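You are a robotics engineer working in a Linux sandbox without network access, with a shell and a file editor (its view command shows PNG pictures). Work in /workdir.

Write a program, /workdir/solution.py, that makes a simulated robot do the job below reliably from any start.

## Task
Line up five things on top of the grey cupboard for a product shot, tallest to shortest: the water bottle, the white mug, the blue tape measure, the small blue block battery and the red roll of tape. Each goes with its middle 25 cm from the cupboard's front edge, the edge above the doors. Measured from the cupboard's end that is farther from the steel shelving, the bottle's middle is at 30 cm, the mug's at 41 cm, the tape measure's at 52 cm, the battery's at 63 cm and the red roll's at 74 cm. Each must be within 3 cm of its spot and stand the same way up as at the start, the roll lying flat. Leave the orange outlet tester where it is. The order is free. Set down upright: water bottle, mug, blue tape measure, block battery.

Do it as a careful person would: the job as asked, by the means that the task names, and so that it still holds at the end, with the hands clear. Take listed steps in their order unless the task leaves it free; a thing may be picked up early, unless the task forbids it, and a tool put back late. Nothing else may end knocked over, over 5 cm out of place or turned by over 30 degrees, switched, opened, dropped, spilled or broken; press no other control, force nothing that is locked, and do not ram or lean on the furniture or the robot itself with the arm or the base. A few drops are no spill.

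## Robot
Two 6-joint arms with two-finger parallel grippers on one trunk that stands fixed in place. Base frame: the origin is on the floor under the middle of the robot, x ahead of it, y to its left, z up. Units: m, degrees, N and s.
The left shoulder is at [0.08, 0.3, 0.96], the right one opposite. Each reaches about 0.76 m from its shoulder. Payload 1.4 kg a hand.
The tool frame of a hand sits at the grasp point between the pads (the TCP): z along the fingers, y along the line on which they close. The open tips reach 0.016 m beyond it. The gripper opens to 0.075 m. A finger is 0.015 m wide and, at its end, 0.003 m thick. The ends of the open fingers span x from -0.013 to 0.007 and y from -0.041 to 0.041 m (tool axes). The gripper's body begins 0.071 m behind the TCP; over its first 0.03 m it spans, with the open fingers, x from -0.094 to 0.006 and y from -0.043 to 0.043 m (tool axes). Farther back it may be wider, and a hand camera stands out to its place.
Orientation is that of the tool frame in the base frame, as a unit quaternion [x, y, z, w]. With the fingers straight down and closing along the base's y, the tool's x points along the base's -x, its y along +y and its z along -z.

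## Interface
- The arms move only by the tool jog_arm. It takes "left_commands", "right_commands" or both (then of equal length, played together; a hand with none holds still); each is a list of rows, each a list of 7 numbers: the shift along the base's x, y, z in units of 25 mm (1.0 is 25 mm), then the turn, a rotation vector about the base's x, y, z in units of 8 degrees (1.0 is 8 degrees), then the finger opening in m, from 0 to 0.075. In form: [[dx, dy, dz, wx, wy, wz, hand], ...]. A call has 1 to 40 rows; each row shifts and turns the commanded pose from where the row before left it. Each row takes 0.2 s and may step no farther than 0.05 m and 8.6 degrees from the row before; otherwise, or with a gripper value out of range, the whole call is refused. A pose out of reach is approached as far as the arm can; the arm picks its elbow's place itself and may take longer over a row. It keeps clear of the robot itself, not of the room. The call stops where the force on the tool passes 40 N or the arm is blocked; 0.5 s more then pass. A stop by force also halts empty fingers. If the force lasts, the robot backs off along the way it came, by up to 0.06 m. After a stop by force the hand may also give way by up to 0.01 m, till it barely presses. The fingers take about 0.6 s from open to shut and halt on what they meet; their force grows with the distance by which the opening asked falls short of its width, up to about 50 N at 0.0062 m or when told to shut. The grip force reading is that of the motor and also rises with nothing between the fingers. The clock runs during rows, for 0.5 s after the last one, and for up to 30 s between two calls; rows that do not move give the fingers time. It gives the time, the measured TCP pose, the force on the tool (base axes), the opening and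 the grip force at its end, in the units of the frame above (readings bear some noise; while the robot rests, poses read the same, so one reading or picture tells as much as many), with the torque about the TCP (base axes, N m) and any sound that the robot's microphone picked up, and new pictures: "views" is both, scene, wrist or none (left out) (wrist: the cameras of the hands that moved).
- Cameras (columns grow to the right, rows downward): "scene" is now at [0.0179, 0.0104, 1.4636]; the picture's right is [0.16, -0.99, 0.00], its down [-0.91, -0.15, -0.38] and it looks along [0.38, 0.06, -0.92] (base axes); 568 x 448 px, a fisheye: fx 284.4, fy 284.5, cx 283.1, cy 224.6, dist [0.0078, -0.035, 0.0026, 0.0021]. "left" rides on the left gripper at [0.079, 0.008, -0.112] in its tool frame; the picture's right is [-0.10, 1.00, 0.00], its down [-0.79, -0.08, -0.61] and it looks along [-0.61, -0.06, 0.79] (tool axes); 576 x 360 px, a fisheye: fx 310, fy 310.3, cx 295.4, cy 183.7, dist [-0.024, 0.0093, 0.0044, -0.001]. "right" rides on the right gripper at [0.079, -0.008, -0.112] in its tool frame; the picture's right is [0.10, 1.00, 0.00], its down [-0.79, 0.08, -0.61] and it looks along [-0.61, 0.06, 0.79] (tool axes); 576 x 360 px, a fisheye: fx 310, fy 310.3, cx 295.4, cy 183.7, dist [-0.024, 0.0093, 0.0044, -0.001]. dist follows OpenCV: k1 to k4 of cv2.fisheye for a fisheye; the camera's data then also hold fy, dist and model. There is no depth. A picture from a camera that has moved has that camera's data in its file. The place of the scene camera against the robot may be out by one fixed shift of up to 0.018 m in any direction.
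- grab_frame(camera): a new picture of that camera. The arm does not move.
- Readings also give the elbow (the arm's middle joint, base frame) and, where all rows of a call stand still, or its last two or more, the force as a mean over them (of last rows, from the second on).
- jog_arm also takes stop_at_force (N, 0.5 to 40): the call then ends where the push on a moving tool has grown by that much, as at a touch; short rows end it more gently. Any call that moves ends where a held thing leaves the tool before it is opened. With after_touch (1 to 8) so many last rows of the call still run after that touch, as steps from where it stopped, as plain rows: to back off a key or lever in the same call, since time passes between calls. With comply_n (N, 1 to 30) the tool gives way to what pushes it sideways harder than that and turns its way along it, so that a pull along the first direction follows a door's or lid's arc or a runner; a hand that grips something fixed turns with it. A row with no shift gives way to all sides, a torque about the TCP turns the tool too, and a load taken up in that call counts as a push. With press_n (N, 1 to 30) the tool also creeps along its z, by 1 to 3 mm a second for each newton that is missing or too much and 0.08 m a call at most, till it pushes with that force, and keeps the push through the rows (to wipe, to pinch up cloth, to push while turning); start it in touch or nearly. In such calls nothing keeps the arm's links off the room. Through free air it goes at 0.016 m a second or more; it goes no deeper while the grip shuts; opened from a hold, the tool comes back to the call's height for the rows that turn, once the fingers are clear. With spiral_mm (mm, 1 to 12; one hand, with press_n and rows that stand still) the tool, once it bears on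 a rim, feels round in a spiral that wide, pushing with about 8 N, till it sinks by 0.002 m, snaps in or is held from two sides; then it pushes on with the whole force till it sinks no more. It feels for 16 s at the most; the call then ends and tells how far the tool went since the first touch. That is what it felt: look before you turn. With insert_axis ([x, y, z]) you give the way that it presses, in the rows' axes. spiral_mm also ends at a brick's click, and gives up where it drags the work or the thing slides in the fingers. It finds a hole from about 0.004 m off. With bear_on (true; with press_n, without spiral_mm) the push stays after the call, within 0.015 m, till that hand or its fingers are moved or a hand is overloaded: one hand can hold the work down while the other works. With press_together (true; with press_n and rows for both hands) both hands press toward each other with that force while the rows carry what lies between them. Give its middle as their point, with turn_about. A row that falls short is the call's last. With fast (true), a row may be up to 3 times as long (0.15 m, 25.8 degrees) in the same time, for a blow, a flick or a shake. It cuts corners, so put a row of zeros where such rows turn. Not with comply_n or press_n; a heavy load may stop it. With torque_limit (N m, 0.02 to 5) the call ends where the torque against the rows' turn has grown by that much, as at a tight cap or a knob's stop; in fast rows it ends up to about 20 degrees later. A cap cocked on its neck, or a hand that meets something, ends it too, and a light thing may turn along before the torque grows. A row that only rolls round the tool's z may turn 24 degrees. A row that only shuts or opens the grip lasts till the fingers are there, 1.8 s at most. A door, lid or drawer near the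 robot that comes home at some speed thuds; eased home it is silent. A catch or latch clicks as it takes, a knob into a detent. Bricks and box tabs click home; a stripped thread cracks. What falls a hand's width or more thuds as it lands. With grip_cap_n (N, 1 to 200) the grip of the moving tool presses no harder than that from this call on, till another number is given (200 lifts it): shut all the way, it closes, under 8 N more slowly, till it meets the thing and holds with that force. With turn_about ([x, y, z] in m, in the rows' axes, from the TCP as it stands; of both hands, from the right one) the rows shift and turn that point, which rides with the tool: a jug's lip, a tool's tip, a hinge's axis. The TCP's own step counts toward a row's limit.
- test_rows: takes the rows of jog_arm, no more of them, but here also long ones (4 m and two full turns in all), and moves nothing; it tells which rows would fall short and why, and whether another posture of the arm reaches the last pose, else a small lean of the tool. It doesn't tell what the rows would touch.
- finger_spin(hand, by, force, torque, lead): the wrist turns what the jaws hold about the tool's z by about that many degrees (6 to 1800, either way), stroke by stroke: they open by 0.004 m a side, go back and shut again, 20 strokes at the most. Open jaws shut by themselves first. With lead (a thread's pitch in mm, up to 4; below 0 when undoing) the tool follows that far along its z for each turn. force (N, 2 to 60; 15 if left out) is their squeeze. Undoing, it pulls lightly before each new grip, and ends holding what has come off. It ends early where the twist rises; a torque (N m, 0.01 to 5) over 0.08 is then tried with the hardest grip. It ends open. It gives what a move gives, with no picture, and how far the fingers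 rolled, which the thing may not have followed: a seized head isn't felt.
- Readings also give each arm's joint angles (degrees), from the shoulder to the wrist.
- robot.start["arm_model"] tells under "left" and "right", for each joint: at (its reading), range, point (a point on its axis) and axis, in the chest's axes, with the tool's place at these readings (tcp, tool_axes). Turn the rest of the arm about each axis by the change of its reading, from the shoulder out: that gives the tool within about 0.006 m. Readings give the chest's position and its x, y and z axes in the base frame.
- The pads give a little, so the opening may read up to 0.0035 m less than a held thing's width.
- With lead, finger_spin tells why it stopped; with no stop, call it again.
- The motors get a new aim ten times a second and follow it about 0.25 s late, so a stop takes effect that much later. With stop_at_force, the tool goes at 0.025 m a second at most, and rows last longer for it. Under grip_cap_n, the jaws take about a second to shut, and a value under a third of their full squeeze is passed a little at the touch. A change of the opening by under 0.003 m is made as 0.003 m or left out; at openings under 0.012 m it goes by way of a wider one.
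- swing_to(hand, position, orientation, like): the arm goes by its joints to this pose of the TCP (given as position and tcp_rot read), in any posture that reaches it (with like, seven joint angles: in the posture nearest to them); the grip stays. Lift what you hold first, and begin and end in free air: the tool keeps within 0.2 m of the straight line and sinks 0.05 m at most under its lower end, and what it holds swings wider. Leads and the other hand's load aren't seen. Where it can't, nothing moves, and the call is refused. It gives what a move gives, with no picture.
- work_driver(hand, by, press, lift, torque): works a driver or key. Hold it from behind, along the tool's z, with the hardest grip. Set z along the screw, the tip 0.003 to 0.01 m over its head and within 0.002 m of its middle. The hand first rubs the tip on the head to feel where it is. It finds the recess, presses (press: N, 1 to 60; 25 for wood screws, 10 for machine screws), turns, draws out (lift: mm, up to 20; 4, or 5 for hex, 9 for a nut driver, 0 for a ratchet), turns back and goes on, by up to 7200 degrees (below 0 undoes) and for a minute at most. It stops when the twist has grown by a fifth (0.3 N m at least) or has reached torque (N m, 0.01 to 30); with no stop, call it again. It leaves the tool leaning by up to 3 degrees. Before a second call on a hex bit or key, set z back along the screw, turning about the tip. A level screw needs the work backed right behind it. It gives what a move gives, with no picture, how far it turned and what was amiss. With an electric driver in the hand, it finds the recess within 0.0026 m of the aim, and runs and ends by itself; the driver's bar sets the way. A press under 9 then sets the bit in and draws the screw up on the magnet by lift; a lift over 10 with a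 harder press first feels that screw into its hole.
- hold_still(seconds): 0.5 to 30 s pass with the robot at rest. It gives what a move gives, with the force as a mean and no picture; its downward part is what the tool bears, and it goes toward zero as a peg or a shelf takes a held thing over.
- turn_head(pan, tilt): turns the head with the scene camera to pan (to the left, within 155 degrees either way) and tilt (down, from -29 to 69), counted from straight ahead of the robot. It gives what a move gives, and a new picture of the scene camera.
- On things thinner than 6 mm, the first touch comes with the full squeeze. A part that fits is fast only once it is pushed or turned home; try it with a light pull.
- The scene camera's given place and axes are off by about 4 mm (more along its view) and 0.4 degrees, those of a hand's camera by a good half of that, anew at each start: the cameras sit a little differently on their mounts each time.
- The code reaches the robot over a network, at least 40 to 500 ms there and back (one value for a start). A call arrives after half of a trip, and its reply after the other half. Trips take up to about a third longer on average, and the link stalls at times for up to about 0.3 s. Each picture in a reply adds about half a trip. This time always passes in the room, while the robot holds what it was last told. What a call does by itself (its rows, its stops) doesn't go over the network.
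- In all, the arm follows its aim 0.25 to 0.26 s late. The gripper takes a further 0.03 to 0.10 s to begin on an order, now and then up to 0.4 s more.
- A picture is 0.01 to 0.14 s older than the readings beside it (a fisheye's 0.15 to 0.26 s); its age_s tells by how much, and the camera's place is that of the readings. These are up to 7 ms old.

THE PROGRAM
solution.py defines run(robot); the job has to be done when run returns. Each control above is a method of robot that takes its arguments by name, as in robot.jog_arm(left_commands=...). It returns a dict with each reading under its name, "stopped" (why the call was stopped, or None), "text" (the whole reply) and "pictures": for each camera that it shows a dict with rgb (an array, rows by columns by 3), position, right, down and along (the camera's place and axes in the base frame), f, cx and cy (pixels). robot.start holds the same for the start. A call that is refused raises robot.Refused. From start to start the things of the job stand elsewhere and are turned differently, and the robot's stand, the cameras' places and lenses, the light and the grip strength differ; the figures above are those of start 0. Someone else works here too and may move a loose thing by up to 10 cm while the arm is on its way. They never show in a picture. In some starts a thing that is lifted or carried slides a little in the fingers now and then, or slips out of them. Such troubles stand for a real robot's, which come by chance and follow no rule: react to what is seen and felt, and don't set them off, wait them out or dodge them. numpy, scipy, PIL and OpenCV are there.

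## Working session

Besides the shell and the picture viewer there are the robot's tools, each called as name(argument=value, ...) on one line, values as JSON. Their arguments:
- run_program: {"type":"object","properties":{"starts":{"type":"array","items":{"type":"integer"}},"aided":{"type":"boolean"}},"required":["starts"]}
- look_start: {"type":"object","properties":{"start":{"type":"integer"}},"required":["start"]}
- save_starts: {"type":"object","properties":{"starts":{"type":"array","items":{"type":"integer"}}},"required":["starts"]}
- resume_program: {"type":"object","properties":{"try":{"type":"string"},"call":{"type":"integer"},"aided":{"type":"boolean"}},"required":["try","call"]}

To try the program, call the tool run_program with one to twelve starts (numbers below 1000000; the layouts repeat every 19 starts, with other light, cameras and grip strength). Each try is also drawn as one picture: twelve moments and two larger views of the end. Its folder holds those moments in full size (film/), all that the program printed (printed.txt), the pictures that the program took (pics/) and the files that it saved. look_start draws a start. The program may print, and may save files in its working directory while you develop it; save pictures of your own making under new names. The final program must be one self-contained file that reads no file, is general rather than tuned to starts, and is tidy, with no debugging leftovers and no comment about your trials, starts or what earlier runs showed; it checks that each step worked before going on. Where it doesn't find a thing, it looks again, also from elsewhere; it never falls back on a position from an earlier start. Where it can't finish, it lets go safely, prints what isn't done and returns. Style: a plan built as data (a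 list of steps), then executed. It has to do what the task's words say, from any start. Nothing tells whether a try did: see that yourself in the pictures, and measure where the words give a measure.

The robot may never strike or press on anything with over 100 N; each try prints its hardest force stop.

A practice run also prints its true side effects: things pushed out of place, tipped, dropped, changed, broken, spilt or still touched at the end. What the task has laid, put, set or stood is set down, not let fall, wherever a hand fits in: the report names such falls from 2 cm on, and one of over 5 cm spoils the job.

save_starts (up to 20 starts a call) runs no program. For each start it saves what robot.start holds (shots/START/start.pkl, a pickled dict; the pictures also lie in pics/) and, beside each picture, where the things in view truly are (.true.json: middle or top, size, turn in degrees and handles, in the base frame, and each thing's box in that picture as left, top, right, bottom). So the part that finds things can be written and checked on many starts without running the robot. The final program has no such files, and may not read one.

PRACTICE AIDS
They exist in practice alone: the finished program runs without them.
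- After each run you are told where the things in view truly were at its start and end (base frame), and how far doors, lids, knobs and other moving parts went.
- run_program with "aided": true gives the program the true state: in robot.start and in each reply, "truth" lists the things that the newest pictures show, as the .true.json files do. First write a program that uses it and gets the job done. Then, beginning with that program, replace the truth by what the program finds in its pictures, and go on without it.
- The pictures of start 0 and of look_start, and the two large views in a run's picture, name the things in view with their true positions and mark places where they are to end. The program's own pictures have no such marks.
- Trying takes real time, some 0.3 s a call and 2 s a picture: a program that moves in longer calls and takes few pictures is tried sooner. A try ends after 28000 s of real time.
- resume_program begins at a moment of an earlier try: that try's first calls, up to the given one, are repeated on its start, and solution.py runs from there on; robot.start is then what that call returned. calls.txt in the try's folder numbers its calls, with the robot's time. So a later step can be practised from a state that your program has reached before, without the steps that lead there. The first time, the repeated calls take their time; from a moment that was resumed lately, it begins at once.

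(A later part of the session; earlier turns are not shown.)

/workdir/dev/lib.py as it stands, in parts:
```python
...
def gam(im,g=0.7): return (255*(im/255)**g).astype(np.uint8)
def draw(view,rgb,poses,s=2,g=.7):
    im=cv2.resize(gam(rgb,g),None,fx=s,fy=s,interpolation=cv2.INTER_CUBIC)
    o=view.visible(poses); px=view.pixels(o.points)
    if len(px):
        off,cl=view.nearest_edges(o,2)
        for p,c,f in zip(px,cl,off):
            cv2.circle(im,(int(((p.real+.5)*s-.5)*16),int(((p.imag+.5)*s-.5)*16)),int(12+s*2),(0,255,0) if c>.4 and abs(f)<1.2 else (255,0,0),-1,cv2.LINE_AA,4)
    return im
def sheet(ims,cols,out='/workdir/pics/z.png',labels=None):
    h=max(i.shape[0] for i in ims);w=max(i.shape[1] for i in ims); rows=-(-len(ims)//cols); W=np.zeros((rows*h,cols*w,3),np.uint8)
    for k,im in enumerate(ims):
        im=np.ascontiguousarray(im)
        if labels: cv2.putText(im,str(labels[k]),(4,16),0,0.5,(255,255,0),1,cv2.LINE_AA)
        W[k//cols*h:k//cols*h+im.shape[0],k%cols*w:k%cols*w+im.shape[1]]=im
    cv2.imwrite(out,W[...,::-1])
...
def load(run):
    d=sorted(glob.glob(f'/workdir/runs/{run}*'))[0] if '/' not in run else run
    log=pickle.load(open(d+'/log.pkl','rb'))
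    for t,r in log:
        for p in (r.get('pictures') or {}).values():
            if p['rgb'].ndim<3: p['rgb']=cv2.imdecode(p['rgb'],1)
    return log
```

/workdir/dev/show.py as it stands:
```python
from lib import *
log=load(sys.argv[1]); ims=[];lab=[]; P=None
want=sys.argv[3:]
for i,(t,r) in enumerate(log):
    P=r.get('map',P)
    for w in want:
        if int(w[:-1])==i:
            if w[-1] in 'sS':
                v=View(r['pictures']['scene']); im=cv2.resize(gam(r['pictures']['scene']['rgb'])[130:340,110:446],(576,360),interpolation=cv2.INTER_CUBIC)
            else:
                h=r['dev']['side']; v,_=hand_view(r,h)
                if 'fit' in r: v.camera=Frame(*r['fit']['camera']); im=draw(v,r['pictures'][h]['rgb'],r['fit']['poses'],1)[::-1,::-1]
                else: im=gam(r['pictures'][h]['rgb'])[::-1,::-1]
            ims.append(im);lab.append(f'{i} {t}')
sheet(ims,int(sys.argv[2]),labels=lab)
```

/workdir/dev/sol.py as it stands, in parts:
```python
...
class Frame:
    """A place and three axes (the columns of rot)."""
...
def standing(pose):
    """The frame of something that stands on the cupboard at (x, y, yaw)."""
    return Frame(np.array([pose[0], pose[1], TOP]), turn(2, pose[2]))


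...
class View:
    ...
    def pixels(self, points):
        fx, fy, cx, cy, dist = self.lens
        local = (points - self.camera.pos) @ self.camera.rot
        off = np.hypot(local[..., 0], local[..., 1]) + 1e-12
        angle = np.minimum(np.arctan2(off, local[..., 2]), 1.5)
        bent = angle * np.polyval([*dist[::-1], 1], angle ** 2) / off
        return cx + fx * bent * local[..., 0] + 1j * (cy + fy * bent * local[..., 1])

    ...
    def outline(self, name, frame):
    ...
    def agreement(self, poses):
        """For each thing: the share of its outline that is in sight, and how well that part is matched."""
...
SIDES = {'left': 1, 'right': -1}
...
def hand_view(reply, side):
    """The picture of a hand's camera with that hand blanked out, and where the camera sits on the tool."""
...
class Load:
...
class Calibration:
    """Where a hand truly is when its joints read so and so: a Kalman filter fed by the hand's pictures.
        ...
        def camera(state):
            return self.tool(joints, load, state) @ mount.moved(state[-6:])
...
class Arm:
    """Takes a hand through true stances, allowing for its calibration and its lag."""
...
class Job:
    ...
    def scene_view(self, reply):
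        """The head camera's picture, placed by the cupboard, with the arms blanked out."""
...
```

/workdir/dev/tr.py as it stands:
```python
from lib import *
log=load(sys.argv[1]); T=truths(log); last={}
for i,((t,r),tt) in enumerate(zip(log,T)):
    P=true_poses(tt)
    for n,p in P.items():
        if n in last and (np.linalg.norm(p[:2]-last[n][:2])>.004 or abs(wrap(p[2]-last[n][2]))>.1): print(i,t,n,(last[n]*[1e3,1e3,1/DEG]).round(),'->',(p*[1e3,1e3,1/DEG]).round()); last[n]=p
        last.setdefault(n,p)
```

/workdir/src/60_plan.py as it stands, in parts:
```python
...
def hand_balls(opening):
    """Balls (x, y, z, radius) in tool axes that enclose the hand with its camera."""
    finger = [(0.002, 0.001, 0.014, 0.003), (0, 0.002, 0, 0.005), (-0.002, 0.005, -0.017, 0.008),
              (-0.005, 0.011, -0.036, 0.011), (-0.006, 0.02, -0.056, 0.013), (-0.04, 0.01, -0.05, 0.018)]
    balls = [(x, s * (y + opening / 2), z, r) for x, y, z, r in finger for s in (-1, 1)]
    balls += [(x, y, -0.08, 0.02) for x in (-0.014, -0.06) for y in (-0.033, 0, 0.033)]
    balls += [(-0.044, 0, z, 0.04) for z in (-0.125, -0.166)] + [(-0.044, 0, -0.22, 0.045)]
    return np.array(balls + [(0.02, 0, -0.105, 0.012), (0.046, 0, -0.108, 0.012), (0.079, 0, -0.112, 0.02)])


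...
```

```bash
cd /workdir/dev; for r in 006_start1 007_start0 007_start2 007_start3 007_start4 007_start5; do echo == $r; cat ../runs/$r/printed.txt | cut -c1-150 | head -12; python3 tr.py $r; done
```

```text
== 006_start1
Not done: mug
19 bring water bottle [570.  71. -78.] -> [718.  47. -75.]
22 let_go water bottle [718.  47. -75.] -> [722.  46. -74.]
34 bring tape measure [ 591. -328.    0.] -> [ 717. -171.   10.]
35 bring tape measure [ 717. -171.   10.] -> [ 713. -171.   10.]
37 let_go tape measure [ 713. -171.   10.] -> [ 717. -170.   10.]
49 bring battery [ 690. -445.  -35.] -> [ 716. -282.   10.]
63 bring red roll [ 492. -240. -180.] -> [ 715. -388.  168.]
65 let_go red roll [ 715. -388.  168.] -> [ 719. -390.  167.]
77 bring mug [537. -72.   0.] -> [697. -61.  12.]
78 let_go mug [697. -61.  12.] -> [692. -64.  12.]
81 let_go mug [692. -64.  12.] -> [691. -66.   4.]
== 007_start0
the red roll is not where it was
All five things stand at their spots.
19 bring water bottle [ 499.  -47. -160.] -> [ 716.    5. -175.]
22 let_go water bottle [ 716.    5. -175.] -> [ 721.    6. -175.]
34 take mug [ 550. -141.    0.] -> [ 553. -144.    3.]
35 bring mug [ 553. -144.    3.] -> [ 709. -108.    7.]
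47 take tape measure [ 586. -414.    0.] -> [ 582. -413.    5.]
48 take tape measure [ 582. -413.    5.] -> [ 588. -415.    5.]
49 bring tape measure [ 588. -415.    5.] -> [ 717. -224.   29.]
50 let_go tape measure [ 717. -224.   29.] -> [ 724. -222.   29.]
62 bring battery [ 505. -449.   43.] -> [ 719. -333.   89.]
63 let_go battery [ 719. -333.   89.] -> [ 726. -331.   89.]
64 let_go battery [ 726. -331.   89.] -> [ 721. -331.   89.]
70 approach red roll [ 518. -252.   -7.] -> [ 555. -328.   -6.]
79 bring red roll [ 555. -328.   -6.] -> [ 721. -436.  -14.]
80 let_go red roll [ 721. -436.  -14.] -> [ 725. -439.  -14.]
== 007_start2
All five things stand at their spots.
19 bring water bottle [586.  54. 158.] -> [717.  42. 160.]
23 let_go water bottle [717.  42. 160.] -> [721.  43. 160.]
32 take mug [ 597. -150.    0.] -> [ 595. -153.    6.]
34 bring mug [ 595. -153.    6.] -> [699. -68.   9.]
36 let_go mug [699. -68.   9.] -> [704. -65.   9.]
46 take tape measure [ 656. -336.    0.] -> [ 656. -338.  -14.]
48 bring tape measure [ 656. -338.  -14.] -> [ 718. -175.   29.]
49 let_go tape measure [ 718. -175.   29.] -> [ 722. -172.   29.]
60 take battery [ 524. -364.   63.] -> [ 525. -365.   57.]
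61 bring battery [ 525. -365.   57.] -> [ 718. -283.  100.]
63 let_go battery [ 718. -283.  100.] -> [ 723. -283.  100.]
74 bring red roll [ 495. -215.   91.] -> [ 714. -392.   81.]
78 let_go red roll [ 714. -392.   81.] -> [ 718. -393.   80.]
== 007_start3
the water bottle is not where it was
the water bottle is not where it was
the left arm stopped: stopped in row 11 (left hand): the arm was blocked; the commanded pose is now the measured one
the water bottle is not where it was
the left arm stopped: stopped in row 11 (left hand): the arm was blocked; the commanded pose is now the measured one
the water bottle is not where it was
the left arm stopped: stopped in row 11 (left hand): the arm was blocked; the commanded pose is now the measured one
the left arm stopped: stopped in row 4 (left hand): the arm was blocked; the commanded pose is now the measured one
the left arm stopped: stopped in row 11 (left hand): the arm was blocked; the commanded pose is now the measured one
the left arm stopped: stopped in row 5 (left hand): the arm was blocked; the commanded pose is now the measured one
the left arm stopped: stopped in row 5 (left hand): the arm was blocked; the commanded pose is now the measured one
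the left arm stopped: stopped in row 5 (left hand): the arm was blocked; the commanded pose is now the measured one
28 take water bottle [528. -67. -42.] -> [522. -61. -43.]
29 let_go water bottle [522. -61. -43.] -> [531. -68. -43.]
30 let_go water bottle [531. -68. -43.] -> [526. -64. -43.]
47 take water bottle [526. -64. -43.] -> [519. -59. -43.]
66 take water bottle [519. -59. -43.] -> [514. -56. -42.]
71 let_go water bottle [514. -56. -42.] -> [511. -52. -42.]
80 take water bottle [511. -52. -42.] -> [505. -48. -42.]
84 withdraw water bottle [505. -48. -42.] -> [433.  -2. -43.]
85 withdraw water bottle [433.  -2. -43.] -> [315. 375. 127.]
== 007_start4
All five things stand at their spots.
19 bring water bottle [ 662.   91. -107.] -> [ 721.    0. -105.]
32 take mug [ 673. -156.    0.] -> [ 677. -158.   -1.]
34 bring mug [ 677. -158.   -1.] -> [ 712. -117.    5.]
35 let_go mug [ 712. -117.    5.] -> [ 717. -115.    5.]
48 bring tape measure [ 629. -384.    0.] -> [ 718. -224.   16.]
49 let_go tape measure [ 718. -224.   16.] -> [ 722. -223.   17.]
61 bring battery [ 553. -428.   82.] -> [ 721. -332.   60.]
73 take red roll [ 583. -190.    8.] -> [ 583. -194.    8.]
74 bring red roll [ 583. -194.    8.] -> [ 718. -441.   -7.]
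== 007_start5
the left arm stopped: stopped in row 11 (left hand): the arm was blocked; the commanded pose is now the measured one
the left arm stopped: stopped in row 5 (left hand): the arm was blocked; the commanded pose is now the measured one
the right arm stopped: stopped in row 7 (right hand): the held thing left the tool; the commanded pose is now the measured one
All five things stand at their spots.
20 take water bottle [658.  81.  76.] -> [652.  84.  76.]
22 let_go water bottle [652.  84.  76.] -> [669.  79.  77.]
23 let_go water bottle [669.  79.  77.] -> [654.  84.  76.]
25 let_go water bottle [654.  84.  76.] -> [648.  84.  76.]
33 take water bottle [648.  84.  76.] -> [653.  84.  76.]
34 take water bottle [653.  84.  76.] -> [650.  87.  77.]
35 bring water bottle [650.  87.  77.] -> [721.   5.  75.]
39 let_go water bottle [721.   5.  75.] -> [725.   7.  75.]
47 take mug [ 646. -189.    0.] -> [ 644. -193.    4.]
49 bring mug [ 644. -193.    4.] -> [ 670. -198.  -18.]
60 bring mug [ 670. -198.  -18.] -> [ 709. -118.  -16.]
62 let_go mug [ 709. -118.  -16.] -> [ 713. -116.  -16.]
74 take tape measure [ 665. -348.    0.] -> [ 665. -350.    6.]
75 take tape measure [ 665. -350.    6.] -> [ 661. -349.    6.]
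76 take tape measure [ 661. -349.    6.] -> [ 668. -350.    6.]
78 bring tape measure [ 668. -350.    6.] -> [ 717. -221.   40.]
89 take battery [ 496. -425.  167.] -> [ 495. -428.  161.]
91 bring battery [ 495. -428.  161.] -> [ 719. -335. -171.]
93 let_go battery [ 719. -335. -171.] -> [ 730. -334. -170.]
103 take battery [ 730. -334. -170.] -> [ 733. -336. -177.]
106 bring battery [ 733. -336. -177.] -> [ 718. -327. -170.]
110 let_go battery [ 718. -327. -170.] -> [ 723. -329. -170.]
121 bring red roll [ 534. -261.  -84.] -> [ 717. -438.  -90.]
124 let_go red roll [ 717. -438.  -90.] -> [ 722. -442.  -90.]
```

```bash
cd /workdir/dev; cat > sv.py <<'E'
from lib import *
# scene overlay with arm mask: sv.py RUN COLS i j k
log=load(sys.argv[1]); ims=[];lab=[]; P=None; head=np.zeros(6); dev={}
class FA:
    def __init__(s,side,r,d):
        s.side=side; s.reply=r; s.calibration=Calibration(side); s.load=Load()
        if d: s.calibration.state=d['cal']; s.load=Load(*d['load'])
    joints=Arm.joints; tool=Arm.tool; width=Arm.width
for i,(t,r) in enumerate(log):
    if 'dev' in r: dev[r['dev']['side']]=r['dev']
    if 'map' in r: P=r['map']; head=r['head']
    if str(i) in sys.argv[3:]:
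        j=Job.__new__(Job); j.poses=P; j.head_error=head; j.arms={s:FA(s,r,dev.get(s)) for s in SIDES}
        v=j.scene_view(r); rgb=r['pictures']['scene']['rgb'].copy()
        print(i,{n:np.round(a,2).tolist() for n,a in v.agreement(P).items()})
        im=draw(v,rgb,P,3); m=cv2.resize(v.blind,None,fx=3,fy=3,interpolation=cv2.INTER_NEAREST)
        im[cv2.Canny(m*255,50,100)>0]=(255,255,0)
        ims.append(im[390:1020,450:1350]); lab.append(f'{i} {t}')
sheet(ims,int(sys.argv[2]),labels=lab)
E
python3 sv.py 007_start6 1 77
```

```text
77 {'cupboard': [0.78, 0.95], 'water bottle': [1.0, 0.77], 'red roll': [0.0, 0.0], 'outlet tester': [1.0, 0.62], 'tape measure': [1.0, 0.76], 'battery': [0.9, 0.03], 'mug': [1.0, 0.81]}
```

View /workdir/pics/z.png

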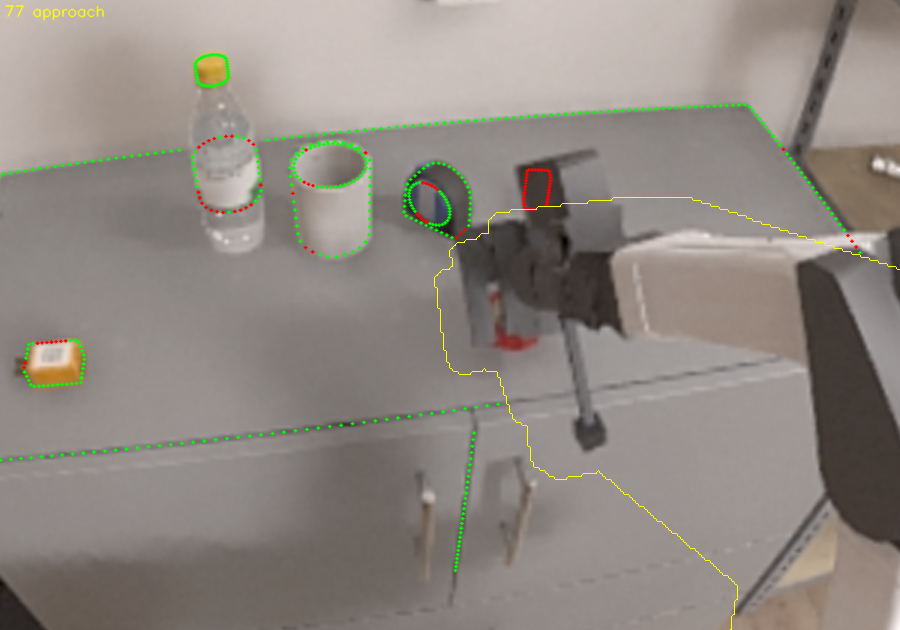

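```bash
cd /workdir/dev; python3 - <<'E'
import re
p='/workdir/src/60_plan.py'; s=open(p).read()
s=s.replace("balls += [(-0.044, 0, z, 0.04) for z in (-0.125, -0.166)] + [(-0.044, 0, -0.22, 0.045)]","balls += [(x, 0, z, 0.04) for x, z in [(-0.044, -0.125), (-0.044, -0.166), (-0.105, -0.166), (-0.1, -0.21), (-0.044, -0.22)]]")
open(p,'w').write(s)
E
sed -i 's/ims.append(im\[390:1020,450:1350\])/ims.append(cv2.resize(im[300:1100,300:1500],None,fx=.5,fy=.5,interpolation=cv2.INTER_AREA))/; s/im\[cv2.Canny(m\*255,50,100)>0\]/im[cv2.dilate(cv2.Canny(m*255,50,100),np.ones((2,2)))>0]/' sv.py; python3 sv.py 007_start6 2 77 14 16 30 32 62 64 95 | cut -c1-250
```

```text
14 {'cupboard': [0.65, 0.97], 'water bottle': [0.77, 0.71], 'red roll': [1.0, 0.88], 'outlet tester': [0.0, 0.0], 'tape measure': [1.0, 0.79], 'battery': [1.0, 0.82], 'mug': [1.0, 0.79]}
16 {'cupboard': [0.66, 0.97], 'water bottle': [0.12, 0.63], 'red roll': [1.0, 0.88], 'outlet tester': [0.0, 0.0], 'tape measure': [1.0, 0.79], 'battery': [1.0, 0.83], 'mug': [1.0, 0.81]}
30 {'cupboard': [0.6, 0.96], 'water bottle': [1.0, 0.76], 'red roll': [0.43, 0.91], 'outlet tester': [1.0, 0.61], 'tape measure': [0.0, 0.0], 'battery': [0.0, 0.0], 'mug': [0.47, 0.76]}
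32 {'cupboard': [0.69, 0.94], 'water bottle': [1.0, 0.78], 'red roll': [0.0, 0.0], 'outlet tester': [1.0, 0.62], 'tape measure': [0.0, 0.0], 'battery': [0.0, 0.0], 'mug': [0.41, 0.68]}
62 {'cupboard': [0.68, 0.96], 'water bottle': [1.0, 0.77], 'red roll': [1.0, 0.86], 'outlet tester': [1.0, 0.62], 'tape measure': [1.0, 0.81], 'battery': [0.0, 0.0], 'mug': [1.0, 0.82]}
64 {'cupboard': [0.7, 0.96], 'water bottle': [1.0, 0.78], 'red roll': [1.0, 0.86], 'outlet tester': [1.0, 0.62], 'tape measure': [1.0, 0.81], 'battery': [0.0, 0.0], 'mug': [1.0, 0.81]}
77 {'cupboard': [0.78, 0.95], 'water bottle': [1.0, 0.77], 'red roll': [0.0, 0.0], 'outlet tester': [1.0, 0.62], 'tape measure': [1.0, 0.76], 'battery': [0.0, 0.0], 'mug': [1.0, 0.81]}
95 {'cupboard': [0.78, 0.95], 'water bottle': [1.0, 0.78], 'red roll': [0.0, 0.0], 'outlet tester': [1.0, 0.62], 'tape measure': [1.0, 0.78], 'battery': [0.0, 0.0], 'mug': [1.0, 0.83]}
```

View /workdir/pics/z.png

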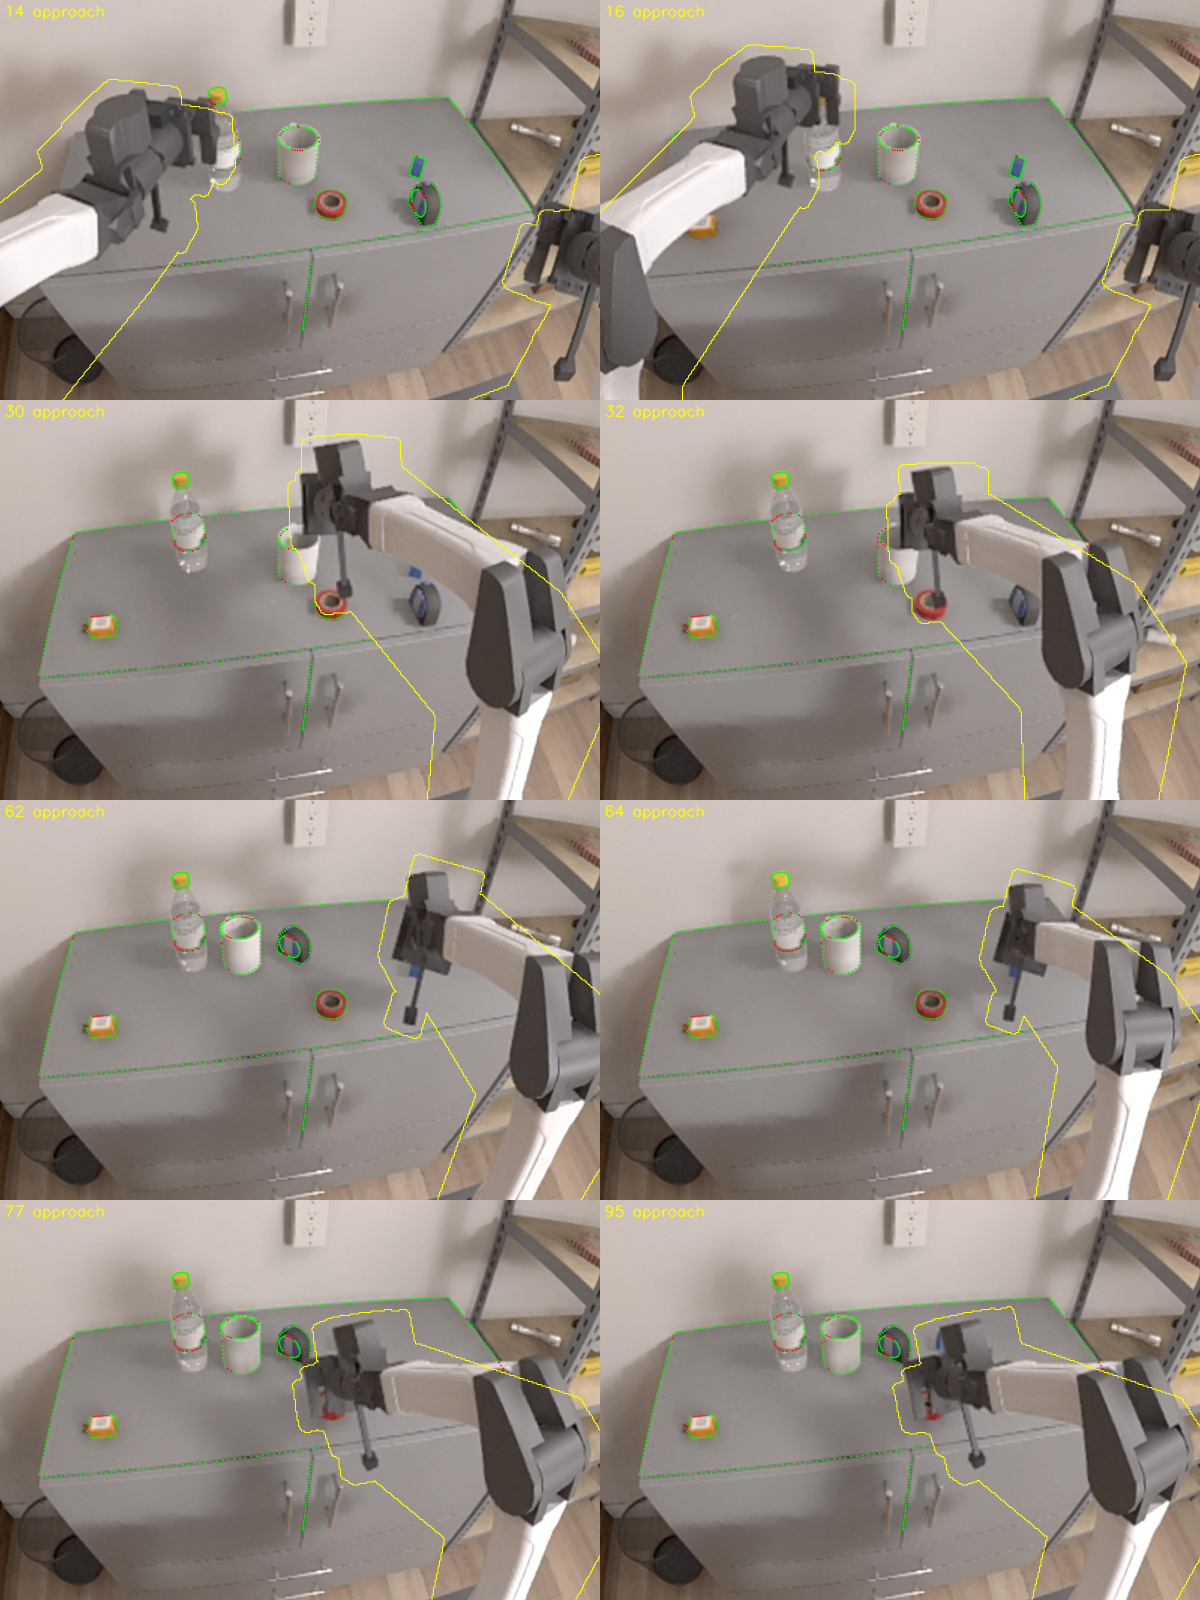

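```bash
cd /workdir/dev; grep -B2 -E "hand " ../runs/007_start6/notes.txt | grep -E "approach|hand " | cut -c1-170 | sed -n 7,60p; python3 show.py 007_start6 3 14w 15w 16w 30w 31w 32w 44w 48w 49w 50w 62w 63w 64w 93w 95w
```

```text
  14 approach l t46 aim [ 575   21 1088  -25    5] err [-0.5  1.2  2.3  0.3 -0.6] w71.9 F [-4  2 -1] sl145
    hand  cup 0.0/0.74 wat 0.7/0.48 bat 0.5/0.73 [ 2.   0.7 -2.2]
  15 approach l t49 aim [ 627   -2 1083  -25    5] err [-0.2  1.2  1.4  0.1 -0.3] w71.9 F [-5  2  0] sl97
    hand  cup 0.0/0.57 wat 0.7/0.48 mug 0.1/0.56 [-1.7  1.7  2.9]
  16 approach l t52 aim [ 666  -19 1083  -25    5] err [-0.6  0.2  1.8 -0.1 -0. ] w71.9 F [-6  2 -2] sl58
    hand  cup 0.0/0.00 wat 0.7/0.45 mug 0.2/0.62 [-0.8  0.2 -2.3]
  30 approach r t90 aim [ 637 -201 1028   -3   29] err [-0.4  3.2  3.   0.1 -0.4] w35.0 F [-6 -1 -2] sl90
    hand  cup 0.2/0.82 wat 1.0/0.65 mug 0.5/0.77 [ 0.5 -1.7  0.3]
  31 approach r t92 aim [ 664 -204  996   -3   29] err [-1.6  1.3  1.   0.2  0.1] w35.0 F [-5 -1  0] sl85
    hand  cup 0.2/0.77 wat 0.9/0.65 mug 0.6/0.74 [ 0.3 -0.5  1.1]
  32 approach r t94 aim [ 668 -205  968   -3   29] err [-0.2  0.6  1.7  0.1 -0.1] w35.0 F [0 0 3] sl93
    hand  cup 0.2/0.69 wat 0.9/0.64 mug 0.7/0.60 [ 0.  -0.2  0. ]
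  44 approach r t125 aim [ 460 -395  976    5   33] err [-0.8  0.3  0.9  0.2  0.1] w60.1 F [ 0 -1  2] sl238
    hand  cup 0.4/0.76 wat 0.9/0.80 red 1.0/0.82 tap 0.9/0.34 bat 1.0/0.78 mug 1.0/0.67 [0.8 1.2 1.2]
  48 approach r t156 aim [ 460 -395  976    5   33] err [-0.8  3.  -2.9 -0.1  0.6] w60.3 F [0 0 3] sl243
    hand  cup 0.4/0.78 wat 0.9/0.80 red 1.0/0.81 tap 1.0/0.36 bat 1.0/0.59 mug 1.0/0.70 [ 0.1  0.8 -2.7]
  49 approach r t158 aim [ 495 -391  946    5   33] err [-0.6  0.4 -1.  -0.1  0.3] w60.3 F [-4  1 -1] sl238
    hand  cup 0.4/0.76 wat 0.9/0.75 red 1.0/0.75 tap 1.0/0.56 bat 1.0/0.62 mug 0.9/0.71 [ 1.4  1.8 -3.4]
  50 approach r t161 aim [ 522 -387  926    5   33] err [ 0.9  0.4 -0.1 -0.  -0.2] w60.3 F [-5  0  0] sl229
    hand  cup 0.3/0.78 wat 0.9/0.72 red 1.0/0.66 tap 0.9/0.57 bat 0.6/0.67 mug 0.8/0.77 [ 0.3 -0.3  0.1]
  62 approach r t198 aim [ 576 -384  964  -34   39] err [ 1.1 -0.5  1.7  0.3 -0. ] w55.0 F [0 0 2] sl129
    hand  cup 0.3/0.79 bat 1.0/0.73 [-2.1  1.6  2.1]
  63 approach r t200 aim [ 603 -402  934  -34   39] err [-2.   0.7 -1.4 -0.1  0.1] w55.0 F [-6  2  1] sl122
    hand  cup 0.2/0.68 bat 1.0/0.65 [-0.6 -0.2 -0.4]
  64 approach r t202 aim [ 623 -416  914  -34   39] err [ 0.5  0.2  0.1  0.  -0. ] w55.0 F [-5  1 -1] sl109
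    hand  cup 0.2/0.65 bat 1.0/0.76 [-0.6  0.8 -2.4]
  75 approach r t236 aim [ 502 -220  948    5   42] err [ 0.6  0.6 -1.6  0.   0.2] w72.6 F [0 1 1] sl198
    hand  cup 0.4/0.71 wat 0.2/0.74 red 1.0/0.85 tap 1.0/0.82 bat 0.4/0.89 mug 0.4/0.65 [-1.9  0.4  1.6]
  76 approach r t238 aim [ 530 -217  910    5   42] err [-1.3  0.4 -1.6 -0.1  0.5] w72.6 F [-3  0  0] sl196
    hand  cup 0.3/0.58 wat 0.1/0.62 red 1.0/0.73 tap 0.8/0.81 mug 0.2/0.89 [ 0.5  0.7 -1. ]
  81 approach r t255 aim [ 502 -220  948    6   42] err [ 0.6  1.5  1.6  0.1 -0.3] w72.6 F [0 0 3] sl200
    hand  cup 0.4/0.73 wat 0.2/0.80 red 1.0/0.86 tap 1.0/0.83 bat 0.5/0.89 mug 0.5/0.71 [-1.8  0.8  4.2]
  82 approach r t257 aim [ 530 -216  910    6   42] err [-1.1 -0.5  0.1 -0.1  0.4] w72.6 F [-6  0  0] sl196
    hand  cup 0.3/0.61 wat 0.2/0.64 red 1.0/0.73 tap 0.8/0.81 mug 0.2/0.76 [0.5 0.7 1.1]
  87 approach r t274 aim [ 502 -224  948    9   42] err [ 0.4  0.9  3.7 -0.2 -0.6] w72.6 F [0 1 3] sl201
    hand  cup 0.4/0.70 wat 0.2/0.84 red 1.0/0.85 out 0.1/0.79 tap 1.0/0.83 bat 0.5/0.90 mug 0.7/0.64 [-1.9  1.4  1.4]
  88 approach r t276 aim [ 530 -218  910    9   42] err [ 0.4  0.4  2.5 -0.  -0.3] w72.6 F [-3  0  1] sl197
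    hand  cup 0.4/0.59 wat 0.1/0.70 red 1.0/0.74 tap 0.8/0.80 bat 0.1/0.89 mug 0.2/0.75 [0.3 0.4 1.8]
  93 approach r t293 aim [ 502 -225  948   10   42] err [ 0.1  0.1  2.7 -0.1 -0.4] w72.6 F [0 0 2] sl201
    hand  cup 0.4/0.71 wat 0.2/0.86 red 1.0/0.86 out 0.3/0.79 tap 1.0/0.82 bat 0.6/0.89 mug 0.7/0.57 [-1.8  1.1  2.3]
  94 approach r t295 aim [ 530 -219  910   10   42] err [-0.1  0.7  0.2  0.  -0.1] w72.6 F [-4 -1  0] sl198
    hand  cup 0.4/0.59 wat 0.1/0.57 red 1.0/0.72 tap 0.8/0.80 bat 0.1/0.89 mug 0.5/0.49 [0.4 0.6 2.9]
  95 approach r t298 aim [ 560 -213  898   10   42] err [-0.8 -0.5  0.  -0.   0.1] w72.6 F [-4 -1  0] sl176
    hand  cup 0.3/0.48 wat 0.1/0.60 red 0.9/0.70 tap 0.7/0.81 bat 0.1/0.91 mug 0.2/0.84 [-0.3 -0.7 -0. ]
  107 approach r t332 aim [ 696  -99 1028    6   29] err [-0.5  2.   0.5 -0.1 -0.1] w38.1 F [6 3 3] sl21
    hand  cup 0.2/0.93 wat 0.8/0.61 tap 0.2/0.67 bat 0.2/0.28 mug 0.5/0.75 [-1.4 -0.8 -9.6]
  108 approach r t335 aim [720 -97 996   6  29] err [ 1.1  1.2  1.1 -0.  -0.5] w38.1 F [-12  -6  -3] sl13
    hand  cup 0.1/0.87 wat 0.4/0.74 tap 0.4/0.55 bat 0.2/0.66 mug 0.6/0.78 [-0.8 -0.4 -1.8]
  109 approach r t337 aim [724 -97 968   6  29] err [ 1.2  1.9 -2.8 -0.1 -0.1] w38.1 F [4 2 3] sl20
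    hand  cup 0.1/0.77 wat 0.3/0.94 tap 0.7/0.54 bat 0.4/0.64 mug 0.7/0.53 [1.2 0.8 4.3]
```

View /workdir/pics/z.png

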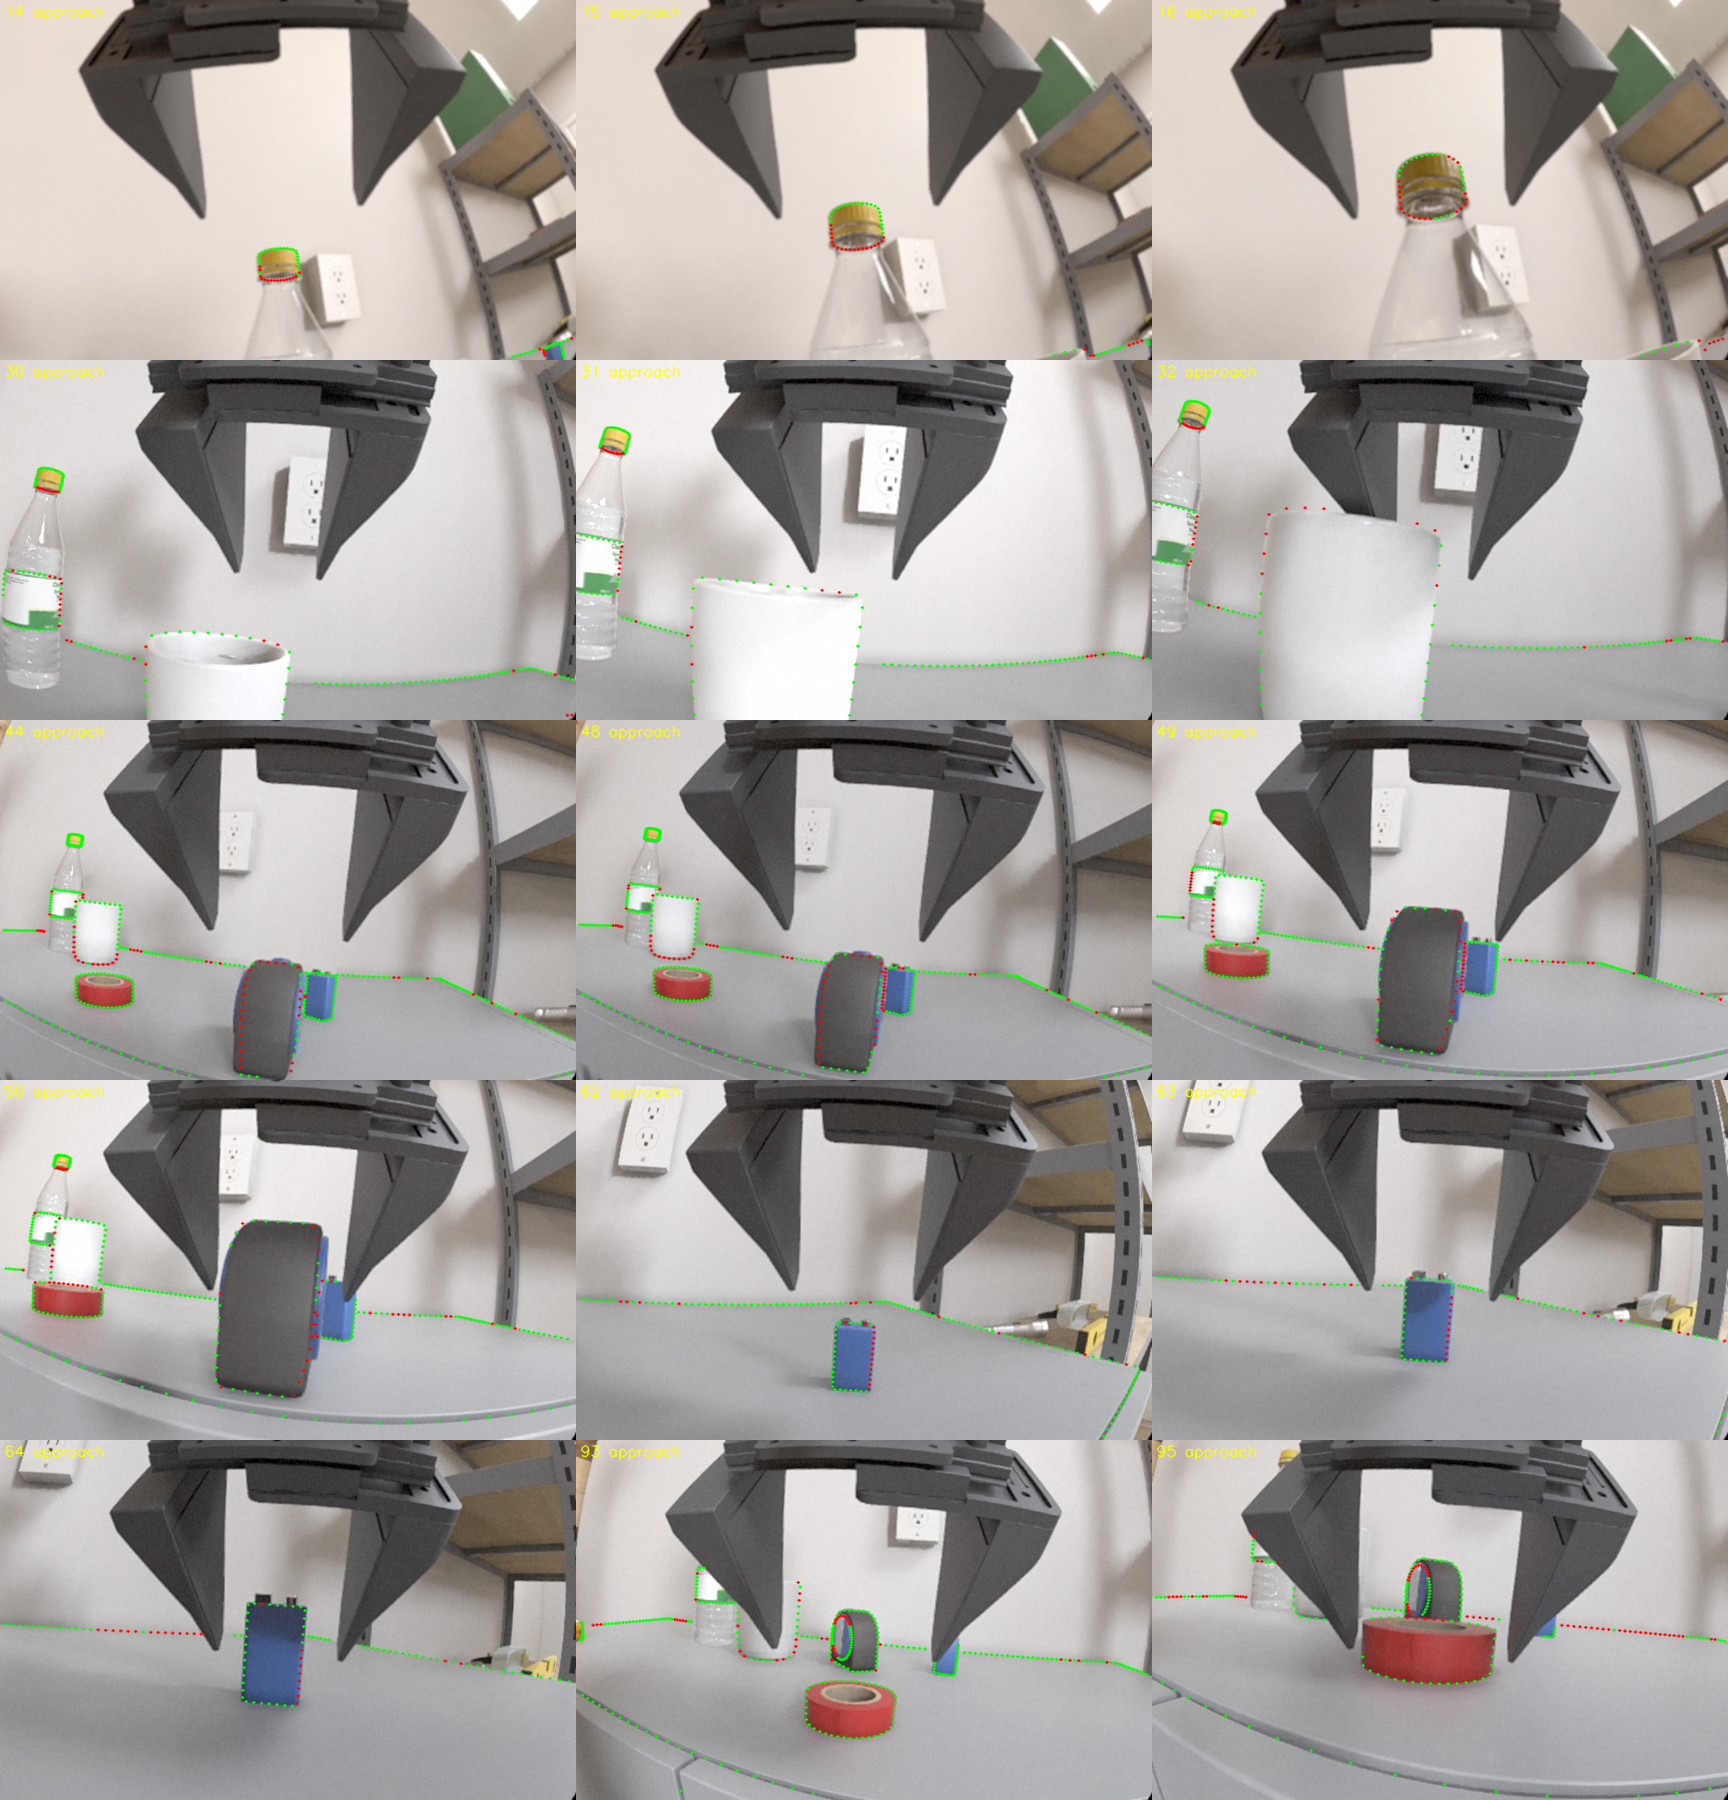

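```bash
cd /workdir/dev; python3 - <<'E'
from lib import *
import json
T=json.load(open(glob.glob('/workdir/shots/0/pics/*scene*.true.json')[0]))
for t in (T if isinstance(T,list) else T['things']): print(t)
ims=[];lab=[]
for run,ids in [('007_start6',[44,49,50,76,81,107]),('007_start2',[43,44,45]),('007_start5',[71,72,73])]:
    log=load(run)
    for i in ids:
        r=log[i][1]
        if 'fit' not in r: continue
        h=r['dev']['side']; v,_=hand_view(r,h); v.camera=Frame(*r['fit']['camera']); P=r['fit']['poses']
        c=v.pixels(standing(P['tape measure'])([0,0,.034])); d=np.linalg.norm(standing(P['tape measure'])([0,0,.034])-v.camera.pos); s=d/310/.0002
        M=np.array([[-s,0,200+s*c.real],[0,-s,200+s*c.imag]]); im=cv2.warpAffine(gam(r['pictures'][h]['rgb']),M,(400,400),flags=cv2.INTER_CUBIC)
        for p in v.pixels(v.outline('tape measure',standing(P['tape measure'])).points): cv2.circle(im,tuple(np.int32(M@[p.real,p.imag,1]).tolist()),2,(0,255,0),-1)
        ims.append(im);lab.append(f'{run} {i}')
sheet(ims,4,labels=lab)
E
```

```text
{'name': 'water bottle', 'centre': [0.499, -0.047, 0.986], 'size': [0.064, 0.064, 0.213], 'yaw': -160.0, 'tilt': 0, 'foot_top_z': [0.88, 1.093], 'box': [322, 79, 362, 152]}
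{'name': 'gear cupboard top', 'top': [0.683, -0.2, 0.88], 'size': [0.99, 0.42], 'yaw': -90.0}
{'name': 'mug', 'centre': [0.569, -0.141, 0.927], 'size': [0.116, 0.078, 0.095], 'yaw': 0.0, 'tilt': 0, 'foot_top_z': [0.88, 0.975], 'handles': [[0.623, -0.141, 0.935]], 'box': [355, 95, 397, 145]}
{'name': 'tape measure', 'centre': [0.586, -0.414, 0.913], 'size': [0.072, 0.032, 0.067], 'yaw': 0.0, 'tilt': 1, 'foot_top_z': [0.88, 0.947]}
{'name': 'block battery', 'centre': [0.505, -0.449, 0.904], 'size': [0.026, 0.018, 0.048], 'yaw': 43.0, 'tilt': 0, 'foot_top_z': [0.88, 0.928], 'box': [463, 155, 481, 174]}
{'name': 'insulating tape', 'centre': [0.518, -0.252, 0.889], 'size': [0.062, 0.062, 0.019], 'yaw': -7.0, 'tilt': 0, 'foot_top_z': [0.88, 0.899], 'box': [398, 137, 419, 160]}
{'name': 'outlet tester', 'centre': [0.56, 0.184, 0.894], 'size': [0.036, 0.028, 0.071], 'yaw': 0.0, 'tilt': 90, 'foot_top_z': [0.88, 0.908], 'box': [241, 103, 268, 119]}
{'name': 'right gear cupboard door', 'centre': [0.457, -0.449, 0.68], 'handles': [[0.41, -0.246, 0.75]], 'moves': 'turns', 'axis': [0.0, 0.0, 1.0], 'pivot': [0.448, -0.698, 0.68], 'now': 0.0, 'shut_open': [0.0, 108.0], 'box': [356, 162, 495, 247]}
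{'name': 'left gear cupboard door', 'centre': [0.457, 0.049, 0.68], 'handles': [[0.41, -0.154, 0.75]], 'moves': 'turns', 'axis': [0.0, 0.0, -1.0], 'pivot': [0.448, 0.298, 0.68], 'now': 0.0, 'shut_open': [0.0, 108.0], 'box': [209, 137, 394, 226]}
{'name': 'lid', 'centre': [0.499, -0.047, 1.09], 'size': [0.032, 0.032, 0.013], 'yaw': -160.0, 'tilt': 0, 'foot_top_z': [1.083, 1.096], 'box': [342, 72, 360, 87]}
```

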